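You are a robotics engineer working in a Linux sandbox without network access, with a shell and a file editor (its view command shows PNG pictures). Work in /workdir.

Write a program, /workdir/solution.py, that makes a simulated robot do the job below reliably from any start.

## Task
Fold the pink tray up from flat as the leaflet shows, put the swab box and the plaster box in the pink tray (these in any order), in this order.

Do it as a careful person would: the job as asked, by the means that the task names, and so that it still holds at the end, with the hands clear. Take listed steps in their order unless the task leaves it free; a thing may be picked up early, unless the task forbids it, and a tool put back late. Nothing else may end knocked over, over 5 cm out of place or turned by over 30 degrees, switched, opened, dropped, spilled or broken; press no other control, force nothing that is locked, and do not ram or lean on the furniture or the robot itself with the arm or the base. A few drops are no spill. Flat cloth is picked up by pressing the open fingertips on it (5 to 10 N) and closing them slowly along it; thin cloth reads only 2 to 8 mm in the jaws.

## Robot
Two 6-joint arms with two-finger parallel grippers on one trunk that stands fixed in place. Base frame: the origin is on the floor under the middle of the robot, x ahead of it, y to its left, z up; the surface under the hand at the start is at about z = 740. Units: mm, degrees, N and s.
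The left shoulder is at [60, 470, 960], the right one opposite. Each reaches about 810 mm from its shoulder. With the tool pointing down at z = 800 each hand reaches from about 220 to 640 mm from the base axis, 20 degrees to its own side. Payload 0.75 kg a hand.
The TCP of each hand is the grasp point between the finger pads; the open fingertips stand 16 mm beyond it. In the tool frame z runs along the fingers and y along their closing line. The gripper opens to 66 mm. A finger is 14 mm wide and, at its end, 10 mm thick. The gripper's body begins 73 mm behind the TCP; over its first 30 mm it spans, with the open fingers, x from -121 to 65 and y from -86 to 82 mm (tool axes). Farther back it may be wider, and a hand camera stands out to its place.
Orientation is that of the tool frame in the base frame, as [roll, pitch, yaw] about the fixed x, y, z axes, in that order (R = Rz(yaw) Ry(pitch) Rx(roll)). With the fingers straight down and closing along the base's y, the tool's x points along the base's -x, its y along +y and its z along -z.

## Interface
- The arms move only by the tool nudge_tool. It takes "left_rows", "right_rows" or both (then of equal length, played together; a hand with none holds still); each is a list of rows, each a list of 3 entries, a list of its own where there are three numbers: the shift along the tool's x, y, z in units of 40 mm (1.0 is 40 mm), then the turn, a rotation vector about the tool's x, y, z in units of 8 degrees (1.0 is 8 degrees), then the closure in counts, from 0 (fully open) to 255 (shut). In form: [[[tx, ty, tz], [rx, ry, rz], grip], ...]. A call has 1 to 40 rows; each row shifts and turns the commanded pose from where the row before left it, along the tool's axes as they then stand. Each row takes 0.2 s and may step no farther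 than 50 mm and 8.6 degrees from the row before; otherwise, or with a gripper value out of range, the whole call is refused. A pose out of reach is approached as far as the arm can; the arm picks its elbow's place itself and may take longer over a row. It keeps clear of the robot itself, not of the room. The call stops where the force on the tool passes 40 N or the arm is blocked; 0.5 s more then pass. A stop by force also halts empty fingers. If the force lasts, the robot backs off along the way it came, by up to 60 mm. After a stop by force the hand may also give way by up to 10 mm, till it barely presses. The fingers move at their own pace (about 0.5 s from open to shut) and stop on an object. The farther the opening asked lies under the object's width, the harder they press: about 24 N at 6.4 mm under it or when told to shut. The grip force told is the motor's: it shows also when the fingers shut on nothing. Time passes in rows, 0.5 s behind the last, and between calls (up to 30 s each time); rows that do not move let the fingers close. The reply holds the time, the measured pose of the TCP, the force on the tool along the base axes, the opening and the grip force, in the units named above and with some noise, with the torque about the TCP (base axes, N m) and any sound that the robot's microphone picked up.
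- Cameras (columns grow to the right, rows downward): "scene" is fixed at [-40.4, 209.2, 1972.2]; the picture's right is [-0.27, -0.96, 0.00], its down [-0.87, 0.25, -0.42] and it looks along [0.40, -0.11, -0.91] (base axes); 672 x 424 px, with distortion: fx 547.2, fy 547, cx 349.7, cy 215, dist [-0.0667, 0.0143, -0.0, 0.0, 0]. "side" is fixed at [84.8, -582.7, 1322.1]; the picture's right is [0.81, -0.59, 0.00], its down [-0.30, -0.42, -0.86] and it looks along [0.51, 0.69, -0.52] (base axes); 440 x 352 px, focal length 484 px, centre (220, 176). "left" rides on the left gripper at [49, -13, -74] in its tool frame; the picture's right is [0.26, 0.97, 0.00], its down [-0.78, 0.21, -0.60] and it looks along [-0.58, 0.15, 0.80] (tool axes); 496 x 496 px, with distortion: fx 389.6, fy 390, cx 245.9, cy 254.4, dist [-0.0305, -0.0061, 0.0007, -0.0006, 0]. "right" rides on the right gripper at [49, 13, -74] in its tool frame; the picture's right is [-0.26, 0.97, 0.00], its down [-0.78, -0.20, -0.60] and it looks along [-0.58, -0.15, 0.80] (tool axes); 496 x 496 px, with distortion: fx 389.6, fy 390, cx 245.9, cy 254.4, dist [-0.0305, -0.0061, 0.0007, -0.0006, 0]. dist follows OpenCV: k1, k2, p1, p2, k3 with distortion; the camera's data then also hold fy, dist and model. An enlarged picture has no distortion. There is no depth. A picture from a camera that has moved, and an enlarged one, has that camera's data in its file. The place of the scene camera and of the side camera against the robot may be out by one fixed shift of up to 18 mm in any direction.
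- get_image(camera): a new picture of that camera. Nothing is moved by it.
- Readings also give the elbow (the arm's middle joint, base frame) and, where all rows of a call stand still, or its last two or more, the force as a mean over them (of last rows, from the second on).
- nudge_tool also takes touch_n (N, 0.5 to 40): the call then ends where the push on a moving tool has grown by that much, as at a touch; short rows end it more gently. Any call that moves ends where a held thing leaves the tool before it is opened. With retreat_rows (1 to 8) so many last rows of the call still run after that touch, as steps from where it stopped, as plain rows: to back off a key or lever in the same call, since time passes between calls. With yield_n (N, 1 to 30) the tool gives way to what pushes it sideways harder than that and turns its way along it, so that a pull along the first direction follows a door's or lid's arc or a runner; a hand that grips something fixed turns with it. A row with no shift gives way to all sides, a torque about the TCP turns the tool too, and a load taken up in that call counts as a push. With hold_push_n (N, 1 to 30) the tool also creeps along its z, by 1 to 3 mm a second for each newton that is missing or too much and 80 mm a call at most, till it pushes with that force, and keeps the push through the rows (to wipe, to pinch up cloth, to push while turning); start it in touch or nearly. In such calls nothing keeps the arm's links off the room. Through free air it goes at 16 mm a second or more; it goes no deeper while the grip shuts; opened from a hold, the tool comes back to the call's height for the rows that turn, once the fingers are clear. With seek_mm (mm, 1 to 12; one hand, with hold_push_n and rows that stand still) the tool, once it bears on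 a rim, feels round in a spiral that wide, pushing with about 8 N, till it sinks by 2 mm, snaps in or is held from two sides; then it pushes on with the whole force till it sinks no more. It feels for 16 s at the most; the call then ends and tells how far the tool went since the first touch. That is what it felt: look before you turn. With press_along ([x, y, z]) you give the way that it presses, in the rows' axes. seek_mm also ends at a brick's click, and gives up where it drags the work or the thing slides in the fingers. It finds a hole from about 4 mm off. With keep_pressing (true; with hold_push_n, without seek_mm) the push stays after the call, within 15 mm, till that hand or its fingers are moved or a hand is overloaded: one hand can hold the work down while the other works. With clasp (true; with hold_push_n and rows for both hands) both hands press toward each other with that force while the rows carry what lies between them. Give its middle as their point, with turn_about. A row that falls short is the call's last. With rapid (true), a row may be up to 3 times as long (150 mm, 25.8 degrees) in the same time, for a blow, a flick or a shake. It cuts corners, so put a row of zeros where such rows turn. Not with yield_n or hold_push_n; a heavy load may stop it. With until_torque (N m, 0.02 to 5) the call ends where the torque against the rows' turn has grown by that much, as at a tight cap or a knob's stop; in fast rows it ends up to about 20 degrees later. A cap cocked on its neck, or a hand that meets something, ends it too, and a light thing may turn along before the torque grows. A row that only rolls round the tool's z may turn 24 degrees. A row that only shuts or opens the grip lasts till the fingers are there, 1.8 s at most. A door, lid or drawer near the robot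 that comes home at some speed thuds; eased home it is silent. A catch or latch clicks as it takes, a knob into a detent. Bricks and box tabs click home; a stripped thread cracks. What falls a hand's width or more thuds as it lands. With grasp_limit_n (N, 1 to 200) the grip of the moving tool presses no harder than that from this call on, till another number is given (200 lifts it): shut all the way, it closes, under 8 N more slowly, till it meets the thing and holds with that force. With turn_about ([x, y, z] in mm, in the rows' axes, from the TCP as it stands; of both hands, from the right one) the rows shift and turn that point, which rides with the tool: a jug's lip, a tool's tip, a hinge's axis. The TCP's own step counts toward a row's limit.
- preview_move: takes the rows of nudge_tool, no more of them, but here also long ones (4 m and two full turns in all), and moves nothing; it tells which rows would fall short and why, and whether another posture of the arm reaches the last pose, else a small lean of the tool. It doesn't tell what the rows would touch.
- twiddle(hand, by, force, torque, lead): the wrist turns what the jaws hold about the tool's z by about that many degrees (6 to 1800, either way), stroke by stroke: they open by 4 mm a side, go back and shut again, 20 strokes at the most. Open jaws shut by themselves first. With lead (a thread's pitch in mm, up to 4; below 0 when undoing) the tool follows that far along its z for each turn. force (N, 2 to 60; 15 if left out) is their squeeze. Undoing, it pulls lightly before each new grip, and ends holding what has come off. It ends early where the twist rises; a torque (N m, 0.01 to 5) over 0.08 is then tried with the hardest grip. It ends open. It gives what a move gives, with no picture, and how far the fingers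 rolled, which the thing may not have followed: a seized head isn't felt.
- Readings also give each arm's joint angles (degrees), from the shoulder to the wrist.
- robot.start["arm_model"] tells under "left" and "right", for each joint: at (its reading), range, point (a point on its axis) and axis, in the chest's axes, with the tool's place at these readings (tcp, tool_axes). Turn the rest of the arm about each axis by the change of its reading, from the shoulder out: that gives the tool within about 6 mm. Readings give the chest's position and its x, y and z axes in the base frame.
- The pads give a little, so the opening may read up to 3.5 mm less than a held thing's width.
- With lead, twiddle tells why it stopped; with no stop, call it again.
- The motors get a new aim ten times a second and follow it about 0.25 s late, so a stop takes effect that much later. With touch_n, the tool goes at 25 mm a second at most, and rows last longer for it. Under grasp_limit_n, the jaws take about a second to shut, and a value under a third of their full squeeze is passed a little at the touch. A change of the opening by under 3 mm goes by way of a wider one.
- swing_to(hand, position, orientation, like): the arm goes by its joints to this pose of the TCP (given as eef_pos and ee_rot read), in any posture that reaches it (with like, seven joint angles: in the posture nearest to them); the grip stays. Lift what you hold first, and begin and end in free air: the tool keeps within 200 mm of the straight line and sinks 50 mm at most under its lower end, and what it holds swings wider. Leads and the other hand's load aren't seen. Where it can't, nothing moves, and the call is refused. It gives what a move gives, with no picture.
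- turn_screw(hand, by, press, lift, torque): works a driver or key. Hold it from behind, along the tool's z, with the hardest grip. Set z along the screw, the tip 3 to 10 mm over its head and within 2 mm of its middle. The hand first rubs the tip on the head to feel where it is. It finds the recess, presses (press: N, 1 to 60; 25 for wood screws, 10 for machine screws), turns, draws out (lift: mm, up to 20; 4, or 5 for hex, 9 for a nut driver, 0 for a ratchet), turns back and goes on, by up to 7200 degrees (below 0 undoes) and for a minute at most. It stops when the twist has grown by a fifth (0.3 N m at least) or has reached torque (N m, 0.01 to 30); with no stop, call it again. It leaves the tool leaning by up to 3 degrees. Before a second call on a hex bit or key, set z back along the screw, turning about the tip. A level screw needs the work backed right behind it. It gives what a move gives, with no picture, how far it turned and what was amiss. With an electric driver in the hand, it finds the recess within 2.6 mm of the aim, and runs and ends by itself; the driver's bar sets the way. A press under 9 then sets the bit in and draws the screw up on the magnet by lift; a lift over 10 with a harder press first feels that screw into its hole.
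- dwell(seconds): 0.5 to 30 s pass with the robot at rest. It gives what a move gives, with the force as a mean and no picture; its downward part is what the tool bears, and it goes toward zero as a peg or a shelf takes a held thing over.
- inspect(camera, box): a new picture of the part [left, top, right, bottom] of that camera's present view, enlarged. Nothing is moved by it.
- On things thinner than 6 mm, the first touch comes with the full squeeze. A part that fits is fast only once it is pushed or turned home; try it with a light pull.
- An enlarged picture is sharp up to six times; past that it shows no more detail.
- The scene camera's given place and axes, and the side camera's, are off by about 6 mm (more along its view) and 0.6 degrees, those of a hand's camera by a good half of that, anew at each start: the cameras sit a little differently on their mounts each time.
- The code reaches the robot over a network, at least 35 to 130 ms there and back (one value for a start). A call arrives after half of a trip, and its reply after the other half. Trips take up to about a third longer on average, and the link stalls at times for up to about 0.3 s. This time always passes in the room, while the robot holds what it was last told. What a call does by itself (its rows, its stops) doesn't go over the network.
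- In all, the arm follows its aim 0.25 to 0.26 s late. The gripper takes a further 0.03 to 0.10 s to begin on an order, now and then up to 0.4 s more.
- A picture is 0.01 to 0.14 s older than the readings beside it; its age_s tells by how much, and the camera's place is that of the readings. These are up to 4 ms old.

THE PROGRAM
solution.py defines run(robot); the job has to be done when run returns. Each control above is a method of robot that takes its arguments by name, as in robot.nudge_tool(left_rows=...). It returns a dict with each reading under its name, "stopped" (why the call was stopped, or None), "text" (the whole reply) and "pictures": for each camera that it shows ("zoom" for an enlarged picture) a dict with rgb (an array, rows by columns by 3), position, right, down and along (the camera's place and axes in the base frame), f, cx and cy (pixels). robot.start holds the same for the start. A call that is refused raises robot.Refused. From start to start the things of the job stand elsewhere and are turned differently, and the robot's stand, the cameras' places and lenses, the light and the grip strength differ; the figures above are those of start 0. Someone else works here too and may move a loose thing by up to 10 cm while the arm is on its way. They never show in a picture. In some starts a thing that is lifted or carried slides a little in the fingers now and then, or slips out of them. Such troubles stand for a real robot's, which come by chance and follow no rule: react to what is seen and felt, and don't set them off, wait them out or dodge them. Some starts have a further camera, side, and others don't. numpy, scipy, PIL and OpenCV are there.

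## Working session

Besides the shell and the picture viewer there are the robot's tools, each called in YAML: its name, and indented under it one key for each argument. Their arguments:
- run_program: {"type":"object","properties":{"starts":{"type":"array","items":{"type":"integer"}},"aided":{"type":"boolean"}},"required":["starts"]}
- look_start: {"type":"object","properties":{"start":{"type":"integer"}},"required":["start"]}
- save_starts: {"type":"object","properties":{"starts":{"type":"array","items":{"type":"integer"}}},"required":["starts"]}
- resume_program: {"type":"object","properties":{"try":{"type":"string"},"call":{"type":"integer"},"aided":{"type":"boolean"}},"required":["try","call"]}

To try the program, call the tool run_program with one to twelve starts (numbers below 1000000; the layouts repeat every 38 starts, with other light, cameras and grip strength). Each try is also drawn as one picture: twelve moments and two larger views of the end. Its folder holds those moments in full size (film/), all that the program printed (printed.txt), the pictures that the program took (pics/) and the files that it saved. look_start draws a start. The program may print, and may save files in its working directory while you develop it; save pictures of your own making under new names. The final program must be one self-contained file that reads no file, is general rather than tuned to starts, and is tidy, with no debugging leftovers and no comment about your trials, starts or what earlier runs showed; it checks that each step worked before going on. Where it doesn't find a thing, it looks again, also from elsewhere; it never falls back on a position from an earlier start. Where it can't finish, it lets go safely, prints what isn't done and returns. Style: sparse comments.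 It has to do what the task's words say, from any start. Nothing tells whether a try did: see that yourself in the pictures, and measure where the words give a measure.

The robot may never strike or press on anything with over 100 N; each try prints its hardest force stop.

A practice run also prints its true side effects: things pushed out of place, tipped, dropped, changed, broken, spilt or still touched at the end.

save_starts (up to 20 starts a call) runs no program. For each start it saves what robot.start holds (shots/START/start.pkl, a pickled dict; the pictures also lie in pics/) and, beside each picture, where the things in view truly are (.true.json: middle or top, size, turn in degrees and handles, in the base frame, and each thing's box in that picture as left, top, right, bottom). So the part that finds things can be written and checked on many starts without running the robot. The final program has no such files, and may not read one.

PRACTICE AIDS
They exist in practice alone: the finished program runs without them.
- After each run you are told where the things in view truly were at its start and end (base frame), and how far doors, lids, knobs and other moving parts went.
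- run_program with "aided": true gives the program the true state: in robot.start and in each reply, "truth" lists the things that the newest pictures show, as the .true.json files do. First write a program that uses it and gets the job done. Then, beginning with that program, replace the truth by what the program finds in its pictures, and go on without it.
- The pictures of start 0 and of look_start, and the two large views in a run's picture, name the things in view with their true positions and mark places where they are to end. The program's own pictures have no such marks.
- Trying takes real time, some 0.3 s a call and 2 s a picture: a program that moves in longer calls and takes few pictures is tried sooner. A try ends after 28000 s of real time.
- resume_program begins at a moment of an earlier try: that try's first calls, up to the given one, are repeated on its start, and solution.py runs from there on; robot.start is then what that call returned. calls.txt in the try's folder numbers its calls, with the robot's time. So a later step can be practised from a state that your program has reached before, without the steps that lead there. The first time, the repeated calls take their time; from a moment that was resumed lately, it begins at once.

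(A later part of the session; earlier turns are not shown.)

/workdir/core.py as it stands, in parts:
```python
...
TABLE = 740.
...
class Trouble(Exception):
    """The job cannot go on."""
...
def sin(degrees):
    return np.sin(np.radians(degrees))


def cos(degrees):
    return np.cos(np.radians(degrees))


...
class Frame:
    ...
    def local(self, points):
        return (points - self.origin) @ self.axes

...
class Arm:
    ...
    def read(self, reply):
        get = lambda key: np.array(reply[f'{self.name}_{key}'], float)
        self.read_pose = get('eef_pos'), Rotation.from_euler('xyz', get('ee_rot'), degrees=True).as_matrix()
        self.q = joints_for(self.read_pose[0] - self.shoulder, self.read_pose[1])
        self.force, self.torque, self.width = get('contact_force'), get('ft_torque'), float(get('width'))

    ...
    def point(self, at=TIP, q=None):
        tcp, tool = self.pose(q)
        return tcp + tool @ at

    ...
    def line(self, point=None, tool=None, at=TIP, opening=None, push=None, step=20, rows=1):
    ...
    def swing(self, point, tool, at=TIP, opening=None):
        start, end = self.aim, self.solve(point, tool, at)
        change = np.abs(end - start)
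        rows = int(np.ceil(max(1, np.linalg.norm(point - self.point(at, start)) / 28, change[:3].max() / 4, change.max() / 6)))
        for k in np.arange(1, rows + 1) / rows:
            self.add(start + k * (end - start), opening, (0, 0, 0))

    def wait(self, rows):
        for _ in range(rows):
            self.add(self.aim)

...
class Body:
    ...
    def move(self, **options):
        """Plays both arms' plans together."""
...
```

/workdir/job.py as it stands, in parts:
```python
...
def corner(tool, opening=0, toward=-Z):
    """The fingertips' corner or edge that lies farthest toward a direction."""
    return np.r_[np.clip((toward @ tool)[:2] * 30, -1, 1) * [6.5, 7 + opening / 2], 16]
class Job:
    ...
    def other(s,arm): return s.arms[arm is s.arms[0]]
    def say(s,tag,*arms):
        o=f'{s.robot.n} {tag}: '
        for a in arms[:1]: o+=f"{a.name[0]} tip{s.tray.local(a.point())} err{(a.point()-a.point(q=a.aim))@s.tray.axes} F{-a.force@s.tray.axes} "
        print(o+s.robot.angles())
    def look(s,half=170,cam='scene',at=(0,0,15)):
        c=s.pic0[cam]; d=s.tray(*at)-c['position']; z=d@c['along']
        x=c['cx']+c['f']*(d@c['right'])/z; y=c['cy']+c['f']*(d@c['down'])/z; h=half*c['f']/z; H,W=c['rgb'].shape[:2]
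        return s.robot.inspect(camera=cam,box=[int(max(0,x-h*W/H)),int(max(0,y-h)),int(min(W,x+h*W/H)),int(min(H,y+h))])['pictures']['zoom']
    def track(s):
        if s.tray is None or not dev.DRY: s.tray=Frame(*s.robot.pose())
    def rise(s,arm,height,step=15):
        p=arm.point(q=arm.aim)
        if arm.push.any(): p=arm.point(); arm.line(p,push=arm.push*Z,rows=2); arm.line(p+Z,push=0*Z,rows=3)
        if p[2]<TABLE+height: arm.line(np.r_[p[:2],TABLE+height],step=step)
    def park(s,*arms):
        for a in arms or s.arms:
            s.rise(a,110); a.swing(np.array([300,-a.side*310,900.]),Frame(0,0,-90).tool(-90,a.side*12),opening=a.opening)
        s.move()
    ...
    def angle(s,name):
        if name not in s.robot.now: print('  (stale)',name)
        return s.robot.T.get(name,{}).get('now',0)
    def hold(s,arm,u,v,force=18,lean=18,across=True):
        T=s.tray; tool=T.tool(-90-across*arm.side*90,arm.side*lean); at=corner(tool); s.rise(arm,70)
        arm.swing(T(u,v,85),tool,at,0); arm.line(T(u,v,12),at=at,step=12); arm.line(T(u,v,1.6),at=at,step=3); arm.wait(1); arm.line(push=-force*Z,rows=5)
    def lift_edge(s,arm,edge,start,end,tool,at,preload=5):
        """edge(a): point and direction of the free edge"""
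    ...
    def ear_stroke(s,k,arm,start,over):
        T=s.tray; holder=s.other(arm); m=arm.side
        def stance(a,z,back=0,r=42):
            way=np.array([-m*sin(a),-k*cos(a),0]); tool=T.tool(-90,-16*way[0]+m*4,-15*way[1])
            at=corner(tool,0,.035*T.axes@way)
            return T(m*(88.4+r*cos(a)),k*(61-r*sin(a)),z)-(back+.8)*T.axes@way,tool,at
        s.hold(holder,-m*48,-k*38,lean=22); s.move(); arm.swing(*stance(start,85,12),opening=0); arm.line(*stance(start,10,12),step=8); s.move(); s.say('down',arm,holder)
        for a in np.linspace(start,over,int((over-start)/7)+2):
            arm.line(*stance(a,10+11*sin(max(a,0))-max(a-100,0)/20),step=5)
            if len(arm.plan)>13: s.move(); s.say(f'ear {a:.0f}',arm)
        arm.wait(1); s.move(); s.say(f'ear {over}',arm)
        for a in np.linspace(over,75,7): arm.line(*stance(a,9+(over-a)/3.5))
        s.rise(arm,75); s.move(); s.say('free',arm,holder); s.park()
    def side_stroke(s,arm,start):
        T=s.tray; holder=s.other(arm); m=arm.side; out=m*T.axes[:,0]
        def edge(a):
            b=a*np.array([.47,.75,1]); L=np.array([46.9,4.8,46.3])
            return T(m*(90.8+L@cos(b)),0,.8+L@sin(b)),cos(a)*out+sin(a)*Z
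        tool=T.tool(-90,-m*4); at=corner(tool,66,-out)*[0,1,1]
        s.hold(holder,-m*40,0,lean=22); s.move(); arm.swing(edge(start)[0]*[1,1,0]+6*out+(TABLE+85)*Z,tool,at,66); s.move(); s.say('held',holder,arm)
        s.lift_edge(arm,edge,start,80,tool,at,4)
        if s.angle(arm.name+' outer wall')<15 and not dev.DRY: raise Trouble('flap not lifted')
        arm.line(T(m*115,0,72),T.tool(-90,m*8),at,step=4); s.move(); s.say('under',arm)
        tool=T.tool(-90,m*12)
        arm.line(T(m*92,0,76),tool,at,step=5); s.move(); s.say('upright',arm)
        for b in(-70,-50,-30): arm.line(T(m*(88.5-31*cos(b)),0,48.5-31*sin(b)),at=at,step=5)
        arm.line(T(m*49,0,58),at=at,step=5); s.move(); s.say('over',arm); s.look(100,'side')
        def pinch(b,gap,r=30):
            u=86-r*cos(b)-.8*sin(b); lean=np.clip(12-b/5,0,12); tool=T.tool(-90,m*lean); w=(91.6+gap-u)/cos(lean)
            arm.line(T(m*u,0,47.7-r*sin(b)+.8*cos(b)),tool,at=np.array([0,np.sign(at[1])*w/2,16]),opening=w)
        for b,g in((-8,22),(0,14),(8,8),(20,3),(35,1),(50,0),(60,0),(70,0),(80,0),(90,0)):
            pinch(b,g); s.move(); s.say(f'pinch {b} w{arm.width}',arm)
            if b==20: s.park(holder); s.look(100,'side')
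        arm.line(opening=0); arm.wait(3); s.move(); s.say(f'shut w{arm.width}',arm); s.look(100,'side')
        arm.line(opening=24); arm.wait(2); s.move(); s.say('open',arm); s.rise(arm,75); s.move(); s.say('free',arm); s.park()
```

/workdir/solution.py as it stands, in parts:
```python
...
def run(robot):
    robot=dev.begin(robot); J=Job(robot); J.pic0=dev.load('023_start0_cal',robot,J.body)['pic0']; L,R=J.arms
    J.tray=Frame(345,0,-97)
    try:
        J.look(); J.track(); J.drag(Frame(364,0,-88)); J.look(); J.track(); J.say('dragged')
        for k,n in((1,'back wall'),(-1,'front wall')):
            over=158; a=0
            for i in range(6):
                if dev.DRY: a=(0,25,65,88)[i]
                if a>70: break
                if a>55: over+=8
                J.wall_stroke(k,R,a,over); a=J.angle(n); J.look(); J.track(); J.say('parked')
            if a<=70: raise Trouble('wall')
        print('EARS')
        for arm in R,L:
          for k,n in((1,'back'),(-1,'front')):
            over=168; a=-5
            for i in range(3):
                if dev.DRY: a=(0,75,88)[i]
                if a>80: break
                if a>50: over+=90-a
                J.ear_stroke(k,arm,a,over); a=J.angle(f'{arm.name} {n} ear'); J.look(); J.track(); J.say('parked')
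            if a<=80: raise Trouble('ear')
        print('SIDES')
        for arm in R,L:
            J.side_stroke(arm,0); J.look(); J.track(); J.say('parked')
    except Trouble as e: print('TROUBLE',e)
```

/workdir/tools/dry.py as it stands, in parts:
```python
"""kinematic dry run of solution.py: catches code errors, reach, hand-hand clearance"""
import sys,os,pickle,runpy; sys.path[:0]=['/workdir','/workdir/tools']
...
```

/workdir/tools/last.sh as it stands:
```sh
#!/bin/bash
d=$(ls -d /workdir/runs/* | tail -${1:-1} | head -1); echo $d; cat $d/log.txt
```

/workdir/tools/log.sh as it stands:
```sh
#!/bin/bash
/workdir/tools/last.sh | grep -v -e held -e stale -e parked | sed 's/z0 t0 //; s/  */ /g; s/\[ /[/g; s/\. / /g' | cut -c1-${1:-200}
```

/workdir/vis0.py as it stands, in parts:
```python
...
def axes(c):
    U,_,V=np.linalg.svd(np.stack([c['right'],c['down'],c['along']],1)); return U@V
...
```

```bash
cd /workdir && tools/log.sh 260 > /tmp/l.txt; sed -n '1,/SIDES/p' /tmp/l.txt | grep -e free -e fold -e TROUBLE -e TEXT -e 'ear 168' -e 'lift 60' | sed -E 's/ tip\[[^]]*\]//; s/ [LR][BF]E=-[0-9]+//g'; sed -n '/SIDES/,$p' /tmp/l.txt | sed -E 's/ tip\[[^]]*\]//' | head -60
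```

```text
19 lift 60: r err[7.4 9 -8.4] F[3.1 -9.9 1.5] [358 0 -93.6] | BW=39
20 free: r err[3.7 -2.4 -11.6] F[-0.7 1.1 2 ] [358 0 -93.6] | BW=14
28 fold 158: r err[0.4 4.3 8 ] F[-7.4 3.2 -8.3] [357 -2 -95.1] | BW=142
29 free: r err[1.7 -2.2 -8.3] F[-1 0.9 1.2] [357 -2 -95.1] | BW=74
36 lift 60: r err[4.6 -7.4 -6.4] F[-2.6 6.3 1.7] [359 -4 -93.1] | BW=74 FW=42
37 free: r err[3.1 -0.6 -4.5] F[-0.8 0.2 2.3] [359 -4 -93.1] | BW=74 FW=16
45 fold 158: r err[-1.1 -7.3 2.3] F[-5 8.2 -8.2] [360 -4 -92.9] | BW=74 FW=146
46 free: r err[2.5 -0.4 -5.6] F[-0.4 -0 2.4] [360 -4 -92.9] | BW=74 FW=75
54 ear 168: r err[2.2 -1.7 -1 ] F[-6.2 4.4 -3 ] [361 -5 -92.8] | BW=67 FW=75 RBE=163
55 free: r err[-0.1 -1.7 -2 ] F[0.5 0.4 2.5] [361 -5 -92.8] | BW=58 FW=75 RBE=85
TEXT 59 stops so far: 1, the hardest at 52 N / stopped in row 21 (right hand): the force on the tool passed its limit at 52 N (the readings are from after the stop); the commanded pose is now the measured one stopped in row 21 (right hand): the force on the to
TROUBLE a move was cut short (stopped in row 21 (right hand): the force on the tool passed its limit at 52 N (the readings are from after the stop); the commanded pose is now the measured one)
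```

```bash
cd /workdir && python - <<'E'
s=open('job.py').read()
s=s.replace("stance(a,10+11*sin(max(a,0))-max(a-100,0)/20)","stance(a,np.interp(a,[0,40,90,165],[14,17,17,8]))").replace("arm.line(*stance(a,9+(over-a)/3.5))","arm.line(*stance(a,9))")
s=s.replace("arm.swing(*stance(start,85,12),opening=0); arm.line(*stance(start,10,12),step=8)","arm.swing(*stance(start,85,22),opening=0); arm.line(*stance(start,60,22),step=9); arm.line(*stance(start,14,20),step=6)")
s=s.replace("for a in np.linspace(over,75,7)","for a in np.linspace(over,60,9)")
open('job.py','w').write(s)
E
python tools/dry.py 0 2>&1 | awk '$4<12 || $6<5 || /ended/ || /Error/'
```

```text
dry run ended;
```

resume_program:
  try: "023_start0"
  call: 39
  aided: true

```text
start 0: the program ran to its end; ended at 521 s after 146 calls; force stops 0; side effects: none; picture: runs/034_start0/film.png
truly, at the start (base frame, mm): pink tray middle [391.0, 92.0, 741.0], turned -112.0 degrees; swab box middle [544.0, 10.0, 758.0], turned 144.0 degrees; pink tray inside top [394.0, 90.0, 742.0], turned -112.0 degrees; plaster box middle [542.0, -135.0, 758.0], turned -24.0 degrees; sale burst middle [479.0, 375.0, 812.0], turned -90.0 degrees; pink tray left inner wall middle [454.0, 245.0, 741.0], turned to 0.0 degrees (shut 90.0, open 0.0); pink tray left wall top middle [444.0, 221.0, 741.0], turned to 0.0 degrees (shut 90.0, open 0.0); pink tray left outer wall middle [434.0, 197.0, 741.0], turned to 0.0 degrees (shut 90.0, open 0.0); pink tray left front ear middle [358.0, 230.0, 741.0], turned to 0.0 degrees (shut 90.0, open 0.0); pink tray left back ear middle [511.0, 166.0, 741.0], turned to 0.0 degrees (shut 90.0, open 0.0); figure two tile middle [286.0, 403.0, 776.0], turned -90.0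 degrees; pink tray front wall middle [312.0, 124.0, 741.0], turned to 0.0 degrees (shut 90.0, open 0.0); pink tray right inner wall middle [327.0, -62.0, 741.0], turned to 0.0 degrees (shut 90.0, open 0.0); pink tray back wall middle [469.0, 59.0, 741.0], turned to -0.0 degrees (shut 90.0, open 0.0); pink tray right wall top middle [337.0, -38.0, 741.0], turned to 0.0 degrees (shut 90.0, open 0.0); pink tray right outer wall middle [347.0, -14.0, 741.0], turned to 0.0 degrees (shut 90.0, open 0.0)
truly, at the end (base frame, mm): pink tray middle [365.0, -16.0, 741.0], turned -89.0 degrees; swab box middle [544.0, 10.0, 758.0], turned 144.0 degrees; pink tray inside top [369.0, -16.0, 742.0], turned -89.0 degrees; plaster box middle [542.0, -135.0, 758.0], turned -24.0 degrees; figure two tile middle [286.0, 403.0, 776.0], turned -90.0 degrees; black travel pack middle [427.0, -370.0, 776.0], turned 94.0 degrees; yellow lane ticket middle [287.0, -452.0, 766.0], turned -90.0 degrees; sale burst middle [479.0, 375.0, 812.0], turned -90.0 degrees; figure seven tile middle [286.0, 470.0, 776.0], turned -90.0 degrees; pink tray right inner wall middle [366.0, -172.0, 770.0], turned to 2.6 degrees (shut 90.0, open 0.0); pink tray right wall top middle [366.0, -154.0, 751.0], turned to 35.4 degrees (shut 90.0, open 0.0); pink tray right front ear middle [325.0, -107.0, 769.0], turned to 84.3 degrees (shut 90.0, open 0.0); yellow travel pack middle [422.0, -485.0, 776.0], turned -85.0 degrees; pink tray left wall top middle [364.0, 100.0, 784.0], turned to 26.2 degrees (shut 90.0, open 0.0); pink tray right outer wall middle [366.0, -130.0, 745.0], turned to 9.8 degrees (shut 90.0, open 0.0); black lane ticket middle [287.0, -527.0, 766.0], turned -90.0 degrees
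truly, parts that move: pink tray left inner wall turns from 90 (shut) to 0 (open) degrees: 0 at the start, 0 to 87.1 on the way, 53.2 at the end; pink tray left wall top turns from 90 (shut) to 0 (open) degrees: 0 at the start, 0 to 74.2 on the way, 26.2 at the end; pink tray left outer wall turns from 90 (shut) to 0 (open) degrees: 0 at the start, 0 to 101.8 on the way, 67.5 at the end; pink tray left front ear turns from 90 (shut) to 0 (open) degrees: 0 at the start, -17.5 to 159.1 on the way, 91.4 at the end; pink tray left back ear turns from 90 (shut) to 0 (open) degrees: 0 at the start, -5.4 to 161.3 on the way, 93.1 at the end; pink tray front wall turns from 90 (shut) to 0 (open) degrees: 0 at the start, 0 to 146.8 on the way, 76.2 at the end; pink tray right inner wall turns from 90 (shut) to 0 (open) degrees: 0 at the start, 0 to 15.3 on the way, 2.6 at the end; pink tray back wall turns from 90 (shut) to 0 (open) degrees: -0 at the start, -0 to 140.7 on the way, 73.9 at the end
```

```bash
cd /workdir && tools/log.sh 260 > /tmp/l.txt; sed -n '1,/SIDES/p' /tmp/l.txt | grep -e free -e TROUBLE -e TEXT -e 'ear ' | sed -E 's/ tip\[[^]]*\]//; s/ [LR][BF]E=-[0-9]+//g'; sed -n '/SIDES/,$p' /tmp/l.txt | sed -E 's/ tip\[[^]]*\]//' | head -60
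```

```text
20 free: r err[3.4 -1.6 -10.3] F[0.5 0.1 1.9] [361 -2 -92.] | BW=16
29 free: r err[2.6 -1.8 -9.1] F[-1.5 0.2 2.8] [358 -5 -93.8] | BW=74
37 free: r err[3.3 -0.9 -4.8] F[-0.1 -0.1 3.4] [361 -7 -91.3] | BW=73 FW=2
45 free: r err[3.8 -2.3 -5.1] F[-0.3 -0.4 2.8] [364 -9 -89.6] | BW=73 FW=14
54 free: r err[2 -0.5 -5.6] F[-0.6 -0.2 2.1] [366 -9 -88.8] | BW=73 FW=76
59 ear 30: r err[0.8 -0.2 -5.5] F[3.1 -5.3 1.5] [366 -9 -88.8] | BW=80 FW=76 RBE=38
60 ear 78: r err[0.2 1.1 -0.9] F[2.4 -4.2 2 ] [366 -9 -88.8] | BW=78 FW=76 RBE=84
61 ear 126: r err[2.2 2 0 ] F[-3.5 3.2 -2 ] [366 -9 -88.8] | BW=76 FW=76 RBE=131
62 ear 168: r err[0.9 -1.5 -0.3] F[-6.8 6.4 -5.2] [366 -8 -88.4] | BW=58 FW=76 RBE=159
63 free: r err[1.1 -2 -1.6] F[-0.4 0.6 2.5] [366 -8 -88.4] | BW=57 FW=76 RBE=84
68 ear 30: r err[0.4 0.2 0.3] F[-1.1 1.9 0.5] [367 -9 -88.4] | BW=57 FW=80 RBE=84 RFE=36
69 ear 78: r err[0.7 -1.4 -2.1] F[-1.7 3.3 -0.9] [367 -9 -88.4] | BW=57 FW=80 RBE=84 RFE=82
70 ear 126: r err[1.2 -1 -3 ] F[-4.3 3.3 -0.9] [367 -9 -88.4] | BW=57 FW=78 RBE=84 RFE=132
71 ear 168: r err[4.3 4.3 -0.1] F[-4.5 2.5 -1.4] [367 -9 -88.4] | BW=57 FW=61 RBE=84 RFE=159
72 free: r err[1.5 -3.7 -3.5] F[-0.2 0.6 2.4] [367 -9 -88.4] | BW=57 FW=59 RBE=84 RFE=85
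77 ear 30: l err[-2.5 1.7 -6.6] F[-4.1 -4.6 2.7] [368 -5 -88.4] | BW=80 FW=59 LBE=34 RBE=84 RFE=84
78 ear 78: l err[-2.3 1 -2.9] F[-3.1 -3.8 2.3] [368 -5 -88.4] | BW=78 FW=59 LBE=80 RBE=84 RFE=84
79 ear 126: l err[-0.1 3.7 1 ] F[4.6 2.2 -0.4] [368 -5 -88.3] | BW=72 FW=59 LBE=132 RBE=84 RFE=84
80 ear 168: l err[-1.7 0.3 -1 ] F[6.6 5.5 -3 ] [368 -6 -88.4] | BW=58 FW=59 LBE=161 RBE=84 RFE=84
81 free: l err[-1.4 0.9 -1.2] F[0.4 1.1 2 ] [368 -6 -88.4] | BW=57 FW=59 LBE=85 RBE=84 RFE=84
86 ear 30: l err[-0 -0.4 -0.9] F[-2.9 -0.2 2.4] [369 -5 -88.5] | BW=57 FW=80 LBE=85 LFE=36 RBE=83 RFE=84
87 ear 78: l err[-0.6 -0.8 -0.5] F[3.2 3.2 -0.8] [369 -5 -88.5] | BW=57 FW=79 LBE=85 LFE=83 RBE=83 RFE=84
88 ear 126: l err[-1.9 1.1 -2.4] F[4.9 3.2 -0.8] [369 -5 -88.5] | BW=57 FW=78 LBE=85 LFE=131 RBE=83 RFE=84
89 ear 168: l err[-3.6 6 -0.7] F[4.5 1.3 -2.5] [369 -5 -88.5] | BW=57 FW=62 LBE=85 LFE=159 RBE=83 RFE=84
90 free: l err[0.2 -3.9 -1.1] F[0.4 1 3.1] [369 -5 -88.5] | BW=57 FW=59 LBE=85 LFE=85 RBE=83 RFE=84
SIDES
95 down: r err[0 2.3 2.3] F[-7.3 8.3 -14.2] [369 -8 -88.5] | BW=57 FW=59 LBE=85 LFE=85 RFE=84
96 preload: r err[4.3 2 2.2] F[-14 8 -14.6] [369 -8 -88.5] | BW=57 FW=59 LBE=85 LFE=85 RFE=84
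97 lift 80: r err[2.8 -0.4 -2.8] F[-4.6 4.3 -1.5] [369 -8 -88.7] | BW=57 FW=59 LBE=85 LFE=85 RBE=83 RFE=84 RIW=15 ROW=29 RWT=45
98 under: r err[0.9 0.5 -2.8] F[1.7 -2.2 0.5] [369 -8 -88.7] | BW=57 FW=59 LBE=85 LFE=85 RBE=83 RFE=84 RIW=15 ROW=29 RWT=75
99 upright: r err[-1.5 0.6 -1.9] F[-3.4 2.9 -0.9] [369 -8 -88.8] | BW=57 FW=59 LBE=85 LFE=85 RBE=83 RFE=84 RIW=3 ROW=10 RWT=36
100 over: r err[2.1 -0.2 -2.4] F[-4.2 4.1 -0.3] [369 -8 -88.8] | BW=57 FW=59 LBE=85 LFE=85 RBE=83 RFE=84 RIW=3 ROW=10 RWT=36
102 pinch -8 w58.1: r err[1.2 -0 -2.2] F[-1.6 2.2 -1 ] [369 -8 -88.8] | BW=57 FW=59 LBE=85 LFE=85 RBE=83 RFE=84 RIW=3 ROW=10 RWT=36
103 pinch 0 w51.3: r err[0.8 -0.1 -1.4] F[-2.9 3.7 -0.3] [369 -8 -88.8] | BW=57 FW=59 LBE=85 LFE=85 RBE=83 RFE=84 RIW=3 ROW=10 RWT=36
104 pinch 8 w43.7: r err[1.1 -2.8 -2.3] F[-3.4 2.4 -0.2] [369 -8 -88.8] | BW=57 FW=59 LBE=85 LFE=85 RBE=83 RFE=84 RIW=3 ROW=10 RWT=36
105 pinch 20 w38.2: r err[1.7 -2.2 -2.5] F[-3.8 4.1 -0.1] [369 -8 -88.8] | BW=57 FW=59 LBE=85 LFE=85 RBE=83 RFE=84 RIW=3 ROW=10 RWT=36
108 pinch 35 w31.9: r err[1.9 -2.8 -2.8] F[-3.5 3.5 -0.8] [367 -6 -88.4] | BW=58 FW=59 LBE=85 LFE=85 RBE=83 RFE=84 RIW=3 ROW=10 RWT=36
109 pinch 50 w25.9: r err[1.6 -1.9 -1.9] F[-4.7 3.3 -0.6] [367 -6 -88.4] | BW=58 FW=59 LBE=85 LFE=85 RBE=83 RFE=84 RIW=3 ROW=10 RWT=36
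110 pinch 60 w21.0: r err[1.8 -2.3 -3.3] F[-3.8 2.9 -0.7] [367 -6 -88.4] | BW=58 FW=59 LBE=85 LFE=85 RBE=83 RFE=84 RIW=3 ROW=10 RWT=36
111 pinch 70 w17.1: r err[1.3 -0.3 -3.1] F[0.4 -0.3 0.6] [367 -6 -88.4] | BW=58 FW=59 LBE=85 LFE=85 RBE=83 RFE=84 RIW=3 ROW=10 RWT=36
112 pinch 80 w11.9: r err[3.8 -1.6 -6.5] F[4.1 -3.7 0.2] [367 -6 -88.4] | BW=58 FW=59 LBE=85 LFE=85 RBE=83 RFE=84 RIW=3 ROW=10 RWT=36
113 pinch 90 w6.1: r err[1.3 0.5 -2.2] F[5.1 -4.2 1.9] [367 -6 -88.4] | BW=58 FW=59 LBE=85 LFE=85 RBE=83 RFE=84 RIW=3 ROW=10 RWT=36
114 shut w0.0: r err[1.5 1 -1 ] F[2.4 -2.9 2.3] [367 -6 -88.4] | BW=58 FW=59 LBE=85 LFE=85 RBE=83 RFE=84 RIW=3 ROW=10 RWT=36
116 open: r err[0.7 1.9 0.3] F[2.3 -2.2 2.4] [367 -6 -88.4] | BW=58 FW=59 LBE=85 LFE=85 RBE=83 RFE=84 RIW=3 ROW=10 RWT=36
117 free: r err[1.9 1.2 -0.4] F[-1.5 0.2 2.1] [367 -6 -88.3] | BW=58 FW=59 LBE=85 LFE=85 RBE=83 RFE=84 RIW=3 ROW=10 RWT=36
122 down: l err[-0.8 -0.6 2.1] F[11 10.7 -15.7] [369 -5 -88.5] | BW=58 FW=59 LBE=85 LFE=85 RBE=83 RFE=84 RIW=3 ROW=10 RWT=36
123 preload: l err[-4.8 -0.2 2.3] F[17.7 8.8 -16.5] [369 -5 -88.5] | BW=58 FW=59 LBE=85 LFE=85 RBE=83 RFE=84 RIW=3 ROW=10 RWT=36
124 lift 80: l err[-0.6 -1.3 -2.8] F[4.4 4.2 -1.6] [369 -5 -88.5] | BW=58 FW=59 LBE=85 LFE=85 LIW=14 LOW=30 LWT=42 RBE=83 RFE=84 RIW=3 ROW=10 RWT=36
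125 under: l err[-0.4 -0.8 -1.3] F[-2.6 -4.1 0.9] [369 -5 -88.5] | BW=58 FW=59 LBE=85 LFE=85 LIW=13 LOW=30 LWT=72 RBE=83 RFE=84 RIW=3 ROW=10 RWT=36
126 upright: l err[-1.2 -0.8 -1.8] F[4.1 2.2 -1.3] [368 -5 -88.6] | BW=58 FW=59 LBE=85 LFE=85 LIW=11 LOW=48 LWT=74 RBE=83 RFE=84 RIW=3 ROW=10 RWT=36
127 over: l err[0.8 -0.1 1 ] F[3.8 4.2 -2.6] [368 -5 -88.5] | BW=65 FW=66 LBE=124 LFE=123 LIW=10 LOW=86 LWT=73 RBE=83 RFE=84 RIW=3 ROW=10 RWT=36
129 pinch -8 w58.5: l err[1.4 -0.1 3.1] F[2.4 2.8 -5 ] [368 -5 -88.5] | BW=67 FW=68 LBE=127 LFE=127 LIW=11 LOW=87 LWT=74 RBE=83 RFE=84 RIW=3 ROW=10 RWT=36
130 pinch 0 w51.3: l err[2.9 0.2 4 ] F[0.5 2.2 -6.7] [368 -5 -88.4] | BW=71 FW=72 LBE=136 LFE=135 LIW=13 LOW=91 LWT=73 RBE=83 RFE=84 RIW=3 ROW=10 RWT=36
131 pinch 8 w44.9: l err[5.2 -0.2 5.6] F[2.2 2.6 -6.5] [368 -5 -88.5] | BW=76 FW=76 LBE=144 LFE=143 LIW=12 LOW=94 LWT=74 RBE=83 RFE=84 RIW=3 ROW=10 RWT=36
132 pinch 20 w38.7: l err[7.5 -0.2 9.3] F[0.2 3.3 -9.3] [368 -5 -88.5] | BW=81 FW=81 LBE=153 LFE=152 LIW=13 LOW=97 LWT=74 RBE=83 RFE=84 RIW=3 ROW=10 RWT=36
135 pinch 35 w35.8: l err[8.6 0.2 15.1] F[2.9 5.4 -15.6] [369 -5 -88.7] | BW=84 FW=84 LBE=157 LFE=156 LIW=21 LOW=98 LWT=67 RBE=83 RFE=84 ROW=10
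136 pinch 50 w33.0: l err[10.5 0.4 20.5] F[5 7.1 -19.2] [369 -5 -88.7] | BW=83 FW=83 LBE=157 LFE=155 LIW=47 LOW=99 LWT=44 RBE=83 RFE=84 ROW=10
137 pinch 60 w30.3: l err[13 0.6 23.5] F[4.1 7.6 -21.3] [369 -5 -88.7] | BW=82 FW=82 LBE=155 LFE=154 LIW=75 LOW=101 LWT=17 RBE=83 RFE=84 ROW=10
138 pinch 70 w29.8: l err[15.5 0.7 25.9] F[-1.4 3.3 -26.8] [369 -5 -88.7] | BW=82 FW=82 LBE=155 LFE=153 LIW=80 LOW=102 LWT=12 RBE=83 RFE=84 ROW=10
139 pinch 80 w27.7: l err[17 1 28.3] F[-0.6 3.7 -20.3] [369 -5 -88.7] | BW=82 FW=82 LBE=154 LFE=153 LIW=84 LOW=102 LWT=8 RBE=83 RFE=84 ROW=10
140 pinch 90 w18.4: l err[16.7 3.9 31 ] F[-4.1 2.1 -19.6] [370 -6 -88.8] | BW=81 FW=81 LBE=154 LFE=153 LIW=87 LOW=102 LWT=5 RBE=83 RFE=84 ROW=10
141 shut w18.2: l err[16.2 4.2 31 ] F[-4.4 1.6 -18.2] [370 -6 -89.3] | BW=81 FW=81 LBE=154 LFE=153 LIW=87 LOW=102 LWT=5 RBE=83 RFE=84 ROW=10
143 open: l err[14.8 5.2 29.7] F[-1.6 3.3 -18.4] [370 -3 -89.2] | BW=82 FW=82 LBE=153 LFE=151 LIW=61 LOW=100 LWT=31 RBE=83 RFE=84 ROW=10
144 free: l err[-3.5 -0.7 -7 ] F[1.4 0.7 1.5] [365 -16 -89.5] | BW=74 FW=76 LBE=93 LFE=91 LIW=53 LOW=68 LWT=29 RBE=83 RFE=84 RIW=3
```

```bash
cd /workdir
python - <<'E'
s=open('job.py').read()
a=s.index("    def side_stroke"); b=s.index("        def pinch")
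s=s[:a]+'''    def straighten(s,arm):
        T=s.tray; holder=s.other(arm); m=arm.side; s.hold(holder,-m*45,0,lean=22); s.move()
        for k in 1,-1:
            tool=T.tool(-90,m*18,k*4); at=corner(tool,0,-k*T.axes[:,1])*[1,0,1]
            arm.swing(T(m*45,k*100,75),tool,at,0); arm.line(T(m*45,k*100,34),at=at,step=7); arm.line(T(m*45,k*56,34),at=at,step=4); arm.wait(1); s.move(); s.say('straight',arm)
            arm.line(T(m*45,k*85,34),at=at,step=7); s.rise(arm,75); s.move(); s.say('free',arm)
        s.park()
    def side_stroke(s,arm,angles):
        T=s.tray; holder=s.other(arm); m=arm.side; out=m*T.axes[:,0]; L=np.array([46.9,4.8,46.3]); b=np.cumsum(angles)
        def edge(a):
            c=b+a*np.array([.4,.85,1])
            return T(m*(90.8+L@cos(c)),0,.8+L@sin(c)),cos(c[2])*out+sin(c[2])*Z
        eu,ez=L@cos(b),L@sin(b); low=ez<16; opening=0 if low else 66
        tool=T.tool(-90,-m*4); at=corner(tool,opening,-out)*[0,1,1]
        s.hold(holder,-m*40,0,lean=22); s.move(); arm.swing(edge(0)[0]*[1,1,0]+(6 if low else 14)*out+(TABLE+85)*Z,tool,at,opening); s.move(); s.say('held',holder,arm)
        if low:
            s.lift_edge(arm,edge,0,70-b[2],tool,at,4)
            arm.line(edge(55-b[2])[0]+14*out,at=at,push=0*Z,step=5); s.rise(arm,85); s.move(); s.say('free',arm); s.park(); return
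        below=min(ez-2,28); radius=np.hypot(eu,ez); first=np.degrees(np.arctan2(ez,eu))
        arm.line(T(m*(90.8+eu+12),0,ez-below+1),at=at,step=7); arm.line(T(m*(90.8+eu+2),0,ez-below+1),at=at,step=4)
        for a in np.linspace(first,60,12):
            r=np.interp(a,[first,60],[radius,min(radius,89)]); arm.line(T(m*(90.8+r*cos(a)),0,r*sin(a)-below),T.tool(-90,m*np.interp(a,[first,60],[-4,10])),at)
        s.move(); s.say('raised',arm); p=T.local(arm.point(at,arm.aim)); p=(m*p[0]-90.8,p[2]); r=np.hypot(*p); first=np.degrees(np.arctan2(p[1],p[0]))
        for a in np.linspace(first,105,12):
            rr=np.interp(a,[first,105],[r,67]); arm.line(T(m*(90.8+rr*cos(a)),0,rr*sin(a)),T.tool(-90,m*12),at)
            if len(arm.plan)>5: s.move(); s.say(f'arc {a:.0f}',arm)
        arm.line(T(m*51,0,58),at=at,step=4); s.move(); s.say('over',arm); s.look(100,'side')
        if s.angle(arm.name+' outer wall')<70 and not dev.DRY: raise Trouble('flap not lifted')
'''+s[b:]
open('job.py','w').write(s)
s=open('solution.py').read()
s=s.replace("over=158","over=165").replace("if a>70: break","if a>75: break").replace("if a<=70","if a<=75")
s=s[:s.index("        print('SIDES')")]+'''        print('SIDES'); J.straighten(R); J.look(); J.track()
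        for arm in R,L:
            A=np.zeros(3)
            for i in range(3):
                J.side_stroke(arm,A); done=A@[98,51,46]/57.3>17; A=np.array([J.angle(arm.name+n) for n in(' outer wall',' wall top',' inner wall')]) if not dev.DRY else np.array([5,22,1.]); J.look(); J.track(); J.say('parked')
                if done: break
    except Trouble as e: print('TROUBLE',e)
'''
open('solution.py','w').write(s)
E
python tools/dry.py 0 2>&1 | awk '$4<12 || $6<5 || /ended/ || /Error/'
```

```text
dry run ended;
```

resume_program:
  try: "023_start0"
  call: 39
  aided: true

```text
start 0: the program ran to its end; ended at 630 s after 173 calls; force stops 0; side effects: none; picture: runs/035_start0/film.png
truly, at the start (base frame, mm): pink tray middle [391.0, 92.0, 741.0], turned -112.0 degrees; swab box middle [544.0, 10.0, 758.0], turned 144.0 degrees; pink tray inside top [394.0, 90.0, 742.0], turned -112.0 degrees; plaster box middle [542.0, -135.0, 758.0], turned -24.0 degrees; sale burst middle [479.0, 375.0, 812.0], turned -90.0 degrees; pink tray left inner wall middle [454.0, 245.0, 741.0], turned to 0.0 degrees (shut 90.0, open 0.0); pink tray left wall top middle [444.0, 221.0, 741.0], turned to 0.0 degrees (shut 90.0, open 0.0); pink tray left outer wall middle [434.0, 197.0, 741.0], turned to 0.0 degrees (shut 90.0, open 0.0); pink tray left front ear middle [358.0, 230.0, 741.0], turned to 0.0 degrees (shut 90.0, open 0.0); pink tray left back ear middle [511.0, 166.0, 741.0], turned to 0.0 degrees (shut 90.0, open 0.0); figure two tile middle [286.0, 403.0, 776.0], turned -90.0 degrees; pink tray front wall middle [312.0, 124.0, 741.0], turned to 0.0 degrees (shut 90.0, open 0.0); pink tray right inner wall middle [327.0, -62.0,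 741.0], turned to 0.0 degrees (shut 90.0, open 0.0); pink tray back wall middle [469.0, 59.0, 741.0], turned to -0.0 degrees (shut 90.0, open 0.0); pink tray right wall top middle [337.0, -38.0, 741.0], turned to 0.0 degrees (shut 90.0, open 0.0); pink tray right outer wall middle [347.0, -14.0, 741.0], turned to 0.0 degrees (shut 90.0, open 0.0)
truly, at the end (base frame, mm): pink tray middle [368.0, 7.0, 741.0], turned -89.0 degrees; swab box middle [544.0, 10.0, 758.0], turned 144.0 degrees; pink tray inside top [372.0, 7.0, 742.0], turned -89.0 degrees; plaster box middle [542.0, -135.0, 758.0], turned -24.0 degrees; figure two tile middle [286.0, 403.0, 776.0], turned -90.0 degrees; black travel pack middle [427.0, -370.0, 776.0], turned 94.0 degrees; yellow lane ticket middle [287.0, -452.0, 766.0], turned -90.0 degrees; sale burst middle [479.0, 375.0, 812.0], turned -90.0 degrees; figure seven tile middle [286.0, 470.0, 776.0], turned -90.0 degrees; pink tray right inner wall middle [370.0, -108.0, 805.0], turned to 24.6 degrees (shut 90.0, open 0.0); pink tray left inner wall middle [367.0, 99.0, 812.0], turned to 9.4 degrees (shut 90.0, open 0.0); pink tray left wall top middle [367.0, 109.0, 789.0], turned to 29.9 degrees (shut 90.0, open 0.0); pink tray right wall top middle [370.0, -114.0, 780.0], turned to 28.1 degrees (shut 90.0, open 0.0); yellow travel pack middle [422.0, -485.0, 776.0], turned -85.0 degrees; black lane ticket middle [287.0, -527.0, 766.0], turned -90.0 degrees; pink tray left front ear middle [318.0, 92.0, 773.0], turned to 94.8 degrees (shut 90.0, open 0.0)
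truly, parts that move: pink tray left inner wall turns from 90 (shut) to 0 (open) degrees: 0 at the start, -1.4 to 23.6 on the way, 9.4 at the end; pink tray left wall top turns from 90 (shut) to 0 (open) degrees: 0 at the start, 0 to 57.8 on the way, 29.9 at the end; pink tray left outer wall turns from 90 (shut) to 0 (open) degrees: 0 at the start, -0.1 to 132.8 on the way, 106.8 at the end; pink tray left front ear turns from 90 (shut) to 0 (open) degrees: 0 at the start, -21.6 to 161.2 on the way, 94.8 at the end; pink tray left back ear turns from 90 (shut) to 0 (open) degrees: 0 at the start, -11.3 to 161.2 on the way, 127.3 at the end; pink tray front wall turns from 90 (shut) to 0 (open) degrees: 0 at the start, 0 to 148.7 on the way, 56 at the end; pink tray right inner wall turns from 90 (shut) to 0 (open) degrees: 0 at the start, -1.1 to 50.7 on the way, 24.6 at the end; pink tray back wall turns from 90 (shut) to 0 (open) degrees: -0 at the start, -0 to 144.4 on the way, 55.7 at the end
```

```bash
cd /workdir && tools/log.sh 260 > /tmp/l.txt; sed -n '1,/SIDES/p' /tmp/l.txt | grep -e free -e TROUBLE -e TEXT -e fold| sed -E 's/ tip\[.*\] \[.*\|//; s/ [LR][BF]E=-[0-9]+//g' | tr '\n' ';'; sed -n '/SIDES/,$p' /tmp/l.txt | sed -E 's/ tip\[[^]]*\]//; s/ \[[^]]*\] \|//; s/ [LR][BF]E=8[2-9]//g' | grep -v -e down -e preload | head -60
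```

```text
20 free: r BW=17;28 fold 165: r BW=144;29 free: r BW=75;37 free: r BW=75;45 free: r BW=75 FW=10;53 free: r BW=75 FW=16;61 fold 165: r BW=75 FW=149;62 free: r BW=75 FW=77;71 free: r BW=58 FW=77 RBE=84;80 free: r BW=58 FW=71 RBE=84 RFE=88;89 free: l BW=59 FW=71 LBE=85 RBE=84 RFE=88;98 free: l BW=59 FW=63 LBE=85 LFE=85 RBE=84 RFE=88;SIDES
102 straight: r err[3.9 7 -5.3] F[4.2 -10.4 2.4] BW=92 FW=63
103 free: r err[1.7 -0.6 -8 ] F[-1.4 0.8 2.7] BW=76 FW=63
104 straight: r err[1.4 -4.1 -3.4] F[-3.4 5.2 -0.6] BW=76 FW=92
105 free: r err[2.6 1.4 -1.8] F[-1.4 0.5 2.9] BW=76 FW=78
112 lift 70: r err[2.2 -1 0.1] F[-3.1 1.6 0.3] BW=76 FW=78 RIW=13 ROW=24 RWT=40
113 free: r err[0.1 -1.1 -2.7] F[-0.5 1 2.8] BW=76 FW=78 RIW=-1 ROW=5 RWT=15
118 raised: r err[1.5 0.7 -1.8] F[-1.6 1.3 1.2] BW=76 FW=77 RIW=12 ROW=32 RWT=50
119 arc 76: r err[3 0.4 -0.9] F[-3.4 1.6 -0.8] BW=76 FW=77 RIW=10 ROW=58 RWT=51
120 arc 105: r err[2 0.2 -0.5] F[-3 1.8 -2.9] BW=75 FW=77 RBE=95 RFE=92 RIW=10 ROW=88 RWT=54
121 over: r err[2.9 -0.2 -1.6] F[-6.4 3.5 -3.6] BW=75 FW=75 RBE=139 RFE=138 RIW=11 ROW=105 RWT=52
123 pinch -8 w58.1: r err[1.8 0.8 0.7] F[-4.8 4.1 -3 ] BW=76 FW=76 RBE=141 RFE=141 RIW=14 ROW=106 RWT=53
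124 pinch 0 w49.8: r err[1.2 1.2 2.9] F[-7 4.8 -9.1] BW=77 FW=77 RBE=146 RFE=146 RIW=16 ROW=107 RWT=53
125 pinch 8 w43.0: r err[0.3 1.2 6.1] F[-8.5 6.2 -12.1] BW=78 FW=78 RBE=148 RFE=148 RIW=16 ROW=107 RWT=53
126 pinch 20 w36.7: r err[-1.1 1.7 11.7] F[-12 8.5 -18.9] BW=78 FW=78 RBE=150 RFE=150 RIW=17 ROW=108 RWT=54
129 pinch 35 w31.2: r err[-7.3 2.2 16.9] F[-6.8 6.7 -19.2] BW=80 FW=80 RBE=158 RFE=158 RIW=20 ROW=109 RWT=52
130 pinch 50 w26.1: r err[-11.9 2.2 22.5] F[-4.6 7.3 -22.3] BW=80 FW=80 RBE=158 RFE=158 RIW=22 ROW=109 RWT=51
131 pinch 60 w23.2: r err[-15.6 2.7 25.5] F[-6.2 7.6 -29.1] BW=79 FW=79 RBE=157 RFE=158 RIW=26 ROW=108 RWT=48
132 pinch 70 w22.6: r err[-18.1 3.1 27.3] F[-0.6 5.9 -35 ] BW=78 FW=78 RBE=157 RFE=157 RIW=38 ROW=108 RWT=39
133 pinch 80 w21.4: r err[-20.2 3.1 29 ] F[2.9 5.8 -27.5] BW=78 FW=78 RBE=156 RFE=156 RIW=50 ROW=109 RWT=28
134 pinch 90 w19.8: r err[-21.7 3.4 29.9] F[3.1 4.9 -22.2] BW=78 FW=78 RBE=156 RFE=156 RIW=50 ROW=109 RWT=28
135 shut w17.6: r err[-20.8 3.6 30.4] F[3.8 4.3 -20.3] BW=78 FW=78 RBE=156 RFE=157 RIW=51 ROW=109 RWT=28
137 open: r err[-17.9 6.6 30.1] F[3.1 1.1 -16.9] BW=79 FW=79 RBE=159 RFE=159 RIW=39 ROW=109 RWT=39
138 free: r err[3.1 -0.4 -6.4] F[0.1 0.1 2.1] BW=73 FW=73 RBE=96 RFE=94 RIW=29 ROW=84 RWT=34
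145 lift 70: l err[-4.3 -0.5 -3.6] F[3.8 3 0.6] BW=73 FW=73 LIW=14 LOW=21 LWT=37 RBE=94 RFE=91 RIW=25 ROW=50 RWT=28
146 free: l err[-2.4 -1.8 -5.6] F[0.3 -0 3.2] BW=73 FW=73 LIW=-1 LOW=4 LWT=14 RBE=94 RFE=91 RIW=25 ROW=50 RWT=28
151 raised: l err[-0.9 0.4 -2.6] F[1.8 2.2 0.7] BW=73 FW=73 LIW=12 LOW=34 LWT=44 RBE=93 RFE=91 RIW=25 ROW=51 RWT=28
152 arc 77: l err[-2.5 0.4 -2.1] F[3.7 3.4 -1.3] BW=73 FW=73 LIW=11 LOW=55 LWT=52 RBE=93 RFE=91 RIW=25 ROW=51 RWT=28
153 arc 105: l err[-0.4 0.2 -0.5] F[4.3 3.5 -2.6] BW=73 FW=73 LBE=92 LFE=92 LIW=11 LOW=84 LWT=58 RBE=93 RFE=91 RIW=25 ROW=51 RWT=28
154 over: l err[-4.7 0.3 -1.7] F[5.5 2.5 -2.9] BW=75 FW=75 LBE=127 LFE=126 LIW=12 LOW=100 LWT=56 RBE=93 RFE=91 RIW=25 ROW=51 RWT=28
156 pinch -8 w58.5: l err[-2.5 0.4 -0.5] F[6.7 2.7 -3 ] BW=76 FW=76 LBE=139 LFE=139 LIW=12 LOW=105 LWT=56 RBE=93 RFE=91 RIW=25 ROW=51 RWT=28
157 pinch 0 w49.6: l err[-2 0.3 2.1] F[8.6 5.1 -7.9] BW=77 FW=77 LBE=146 LFE=146 LIW=15 LOW=107 LWT=55 RBE=93 RFE=91 RIW=25 ROW=51 RWT=28
158 pinch 8 w43.6: l err[-1.2 0.9 5.6] F[10.9 6.6 -13.5] BW=78 FW=78 LBE=148 LFE=148 LIW=15 LOW=107 LWT=55 RBE=93 RFE=91 RIW=25 ROW=51 RWT=28
159 pinch 20 w36.2: l err[1 1 11.1] F[13.4 9 -18.3] BW=78 FW=78 LBE=150 LFE=150 LIW=16 LOW=107 LWT=55 RBE=93 RFE=91 RIW=25 ROW=51 RWT=28
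162 pinch 35 w31.8: l err[6.8 2.1 17 ] F[9.5 8.7 -20.4] BW=80 FW=80 LBE=156 LFE=156 LIW=17 LOW=108 LWT=55 RBE=93 RFE=91 RIW=25 ROW=51 RWT=28
163 pinch 50 w25.5: l err[11.4 2.1 22.7] F[7.7 9 -23 ] BW=80 FW=80 LBE=157 LFE=157 LIW=18 LOW=108 LWT=54 RBE=93 RFE=91 RIW=25 ROW=51 RWT=28
164 pinch 60 w21.6: l err[15.1 2.3 25.7] F[2.2 6.4 -22.7] BW=80 FW=80 LBE=157 LFE=157 LIW=19 LOW=108 LWT=54 RBE=93 RFE=91 RIW=25 ROW=51 RWT=28
165 pinch 70 w21.2: l err[17.5 2.8 27.9] F[-0.6 4 -33.1] BW=79 FW=79 LBE=156 LFE=156 LIW=24 LOW=108 LWT=51 RBE=93 RFE=91 RIW=25 ROW=51 RWT=28
166 pinch 80 w16.9: l err[18.1 4.4 29.6] F[0.1 3.8 -26.1] BW=79 FW=79 LBE=157 LFE=157 LIW=21 LOW=108 LWT=54 RBE=93 RFE=91 RIW=25 ROW=51 RWT=28
167 pinch 90 w4.5: l err[14.7 7 24.2] F[-6 -3 -11.2] BW=67 FW=67 LBE=161 LFE=161 LIW=9 LOW=125 LWT=50 RBE=93 RFE=90 RIW=25 ROW=51 RWT=28
168 shut w0.0: l err[11.5 6.4 21.9] F[-4.2 -1.7 -7.8] BW=62 FW=62 LBE=161 LFE=161 LIW=9 LOW=130 LWT=45 RBE=93 RFE=90 RIW=25 ROW=51 RWT=28
170 open: l err[10.1 6.1 20.6] F[-3.8 -0.8 -7.6] BW=58 FW=58 LBE=159 LFE=160 LIW=8 LOW=133 LWT=39 RBE=93 RFE=90 RIW=25 ROW=52 RWT=28
171 free: l err[-4.8 -3.1 -9.9] F[1.1 -0.3 1.7] BW=56 FW=56 LBE=127 LFE=128 LIW=11 LOW=107 LWT=36 RBE=93 RFE=90 RIW=25 ROW=52 RWT=28
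```

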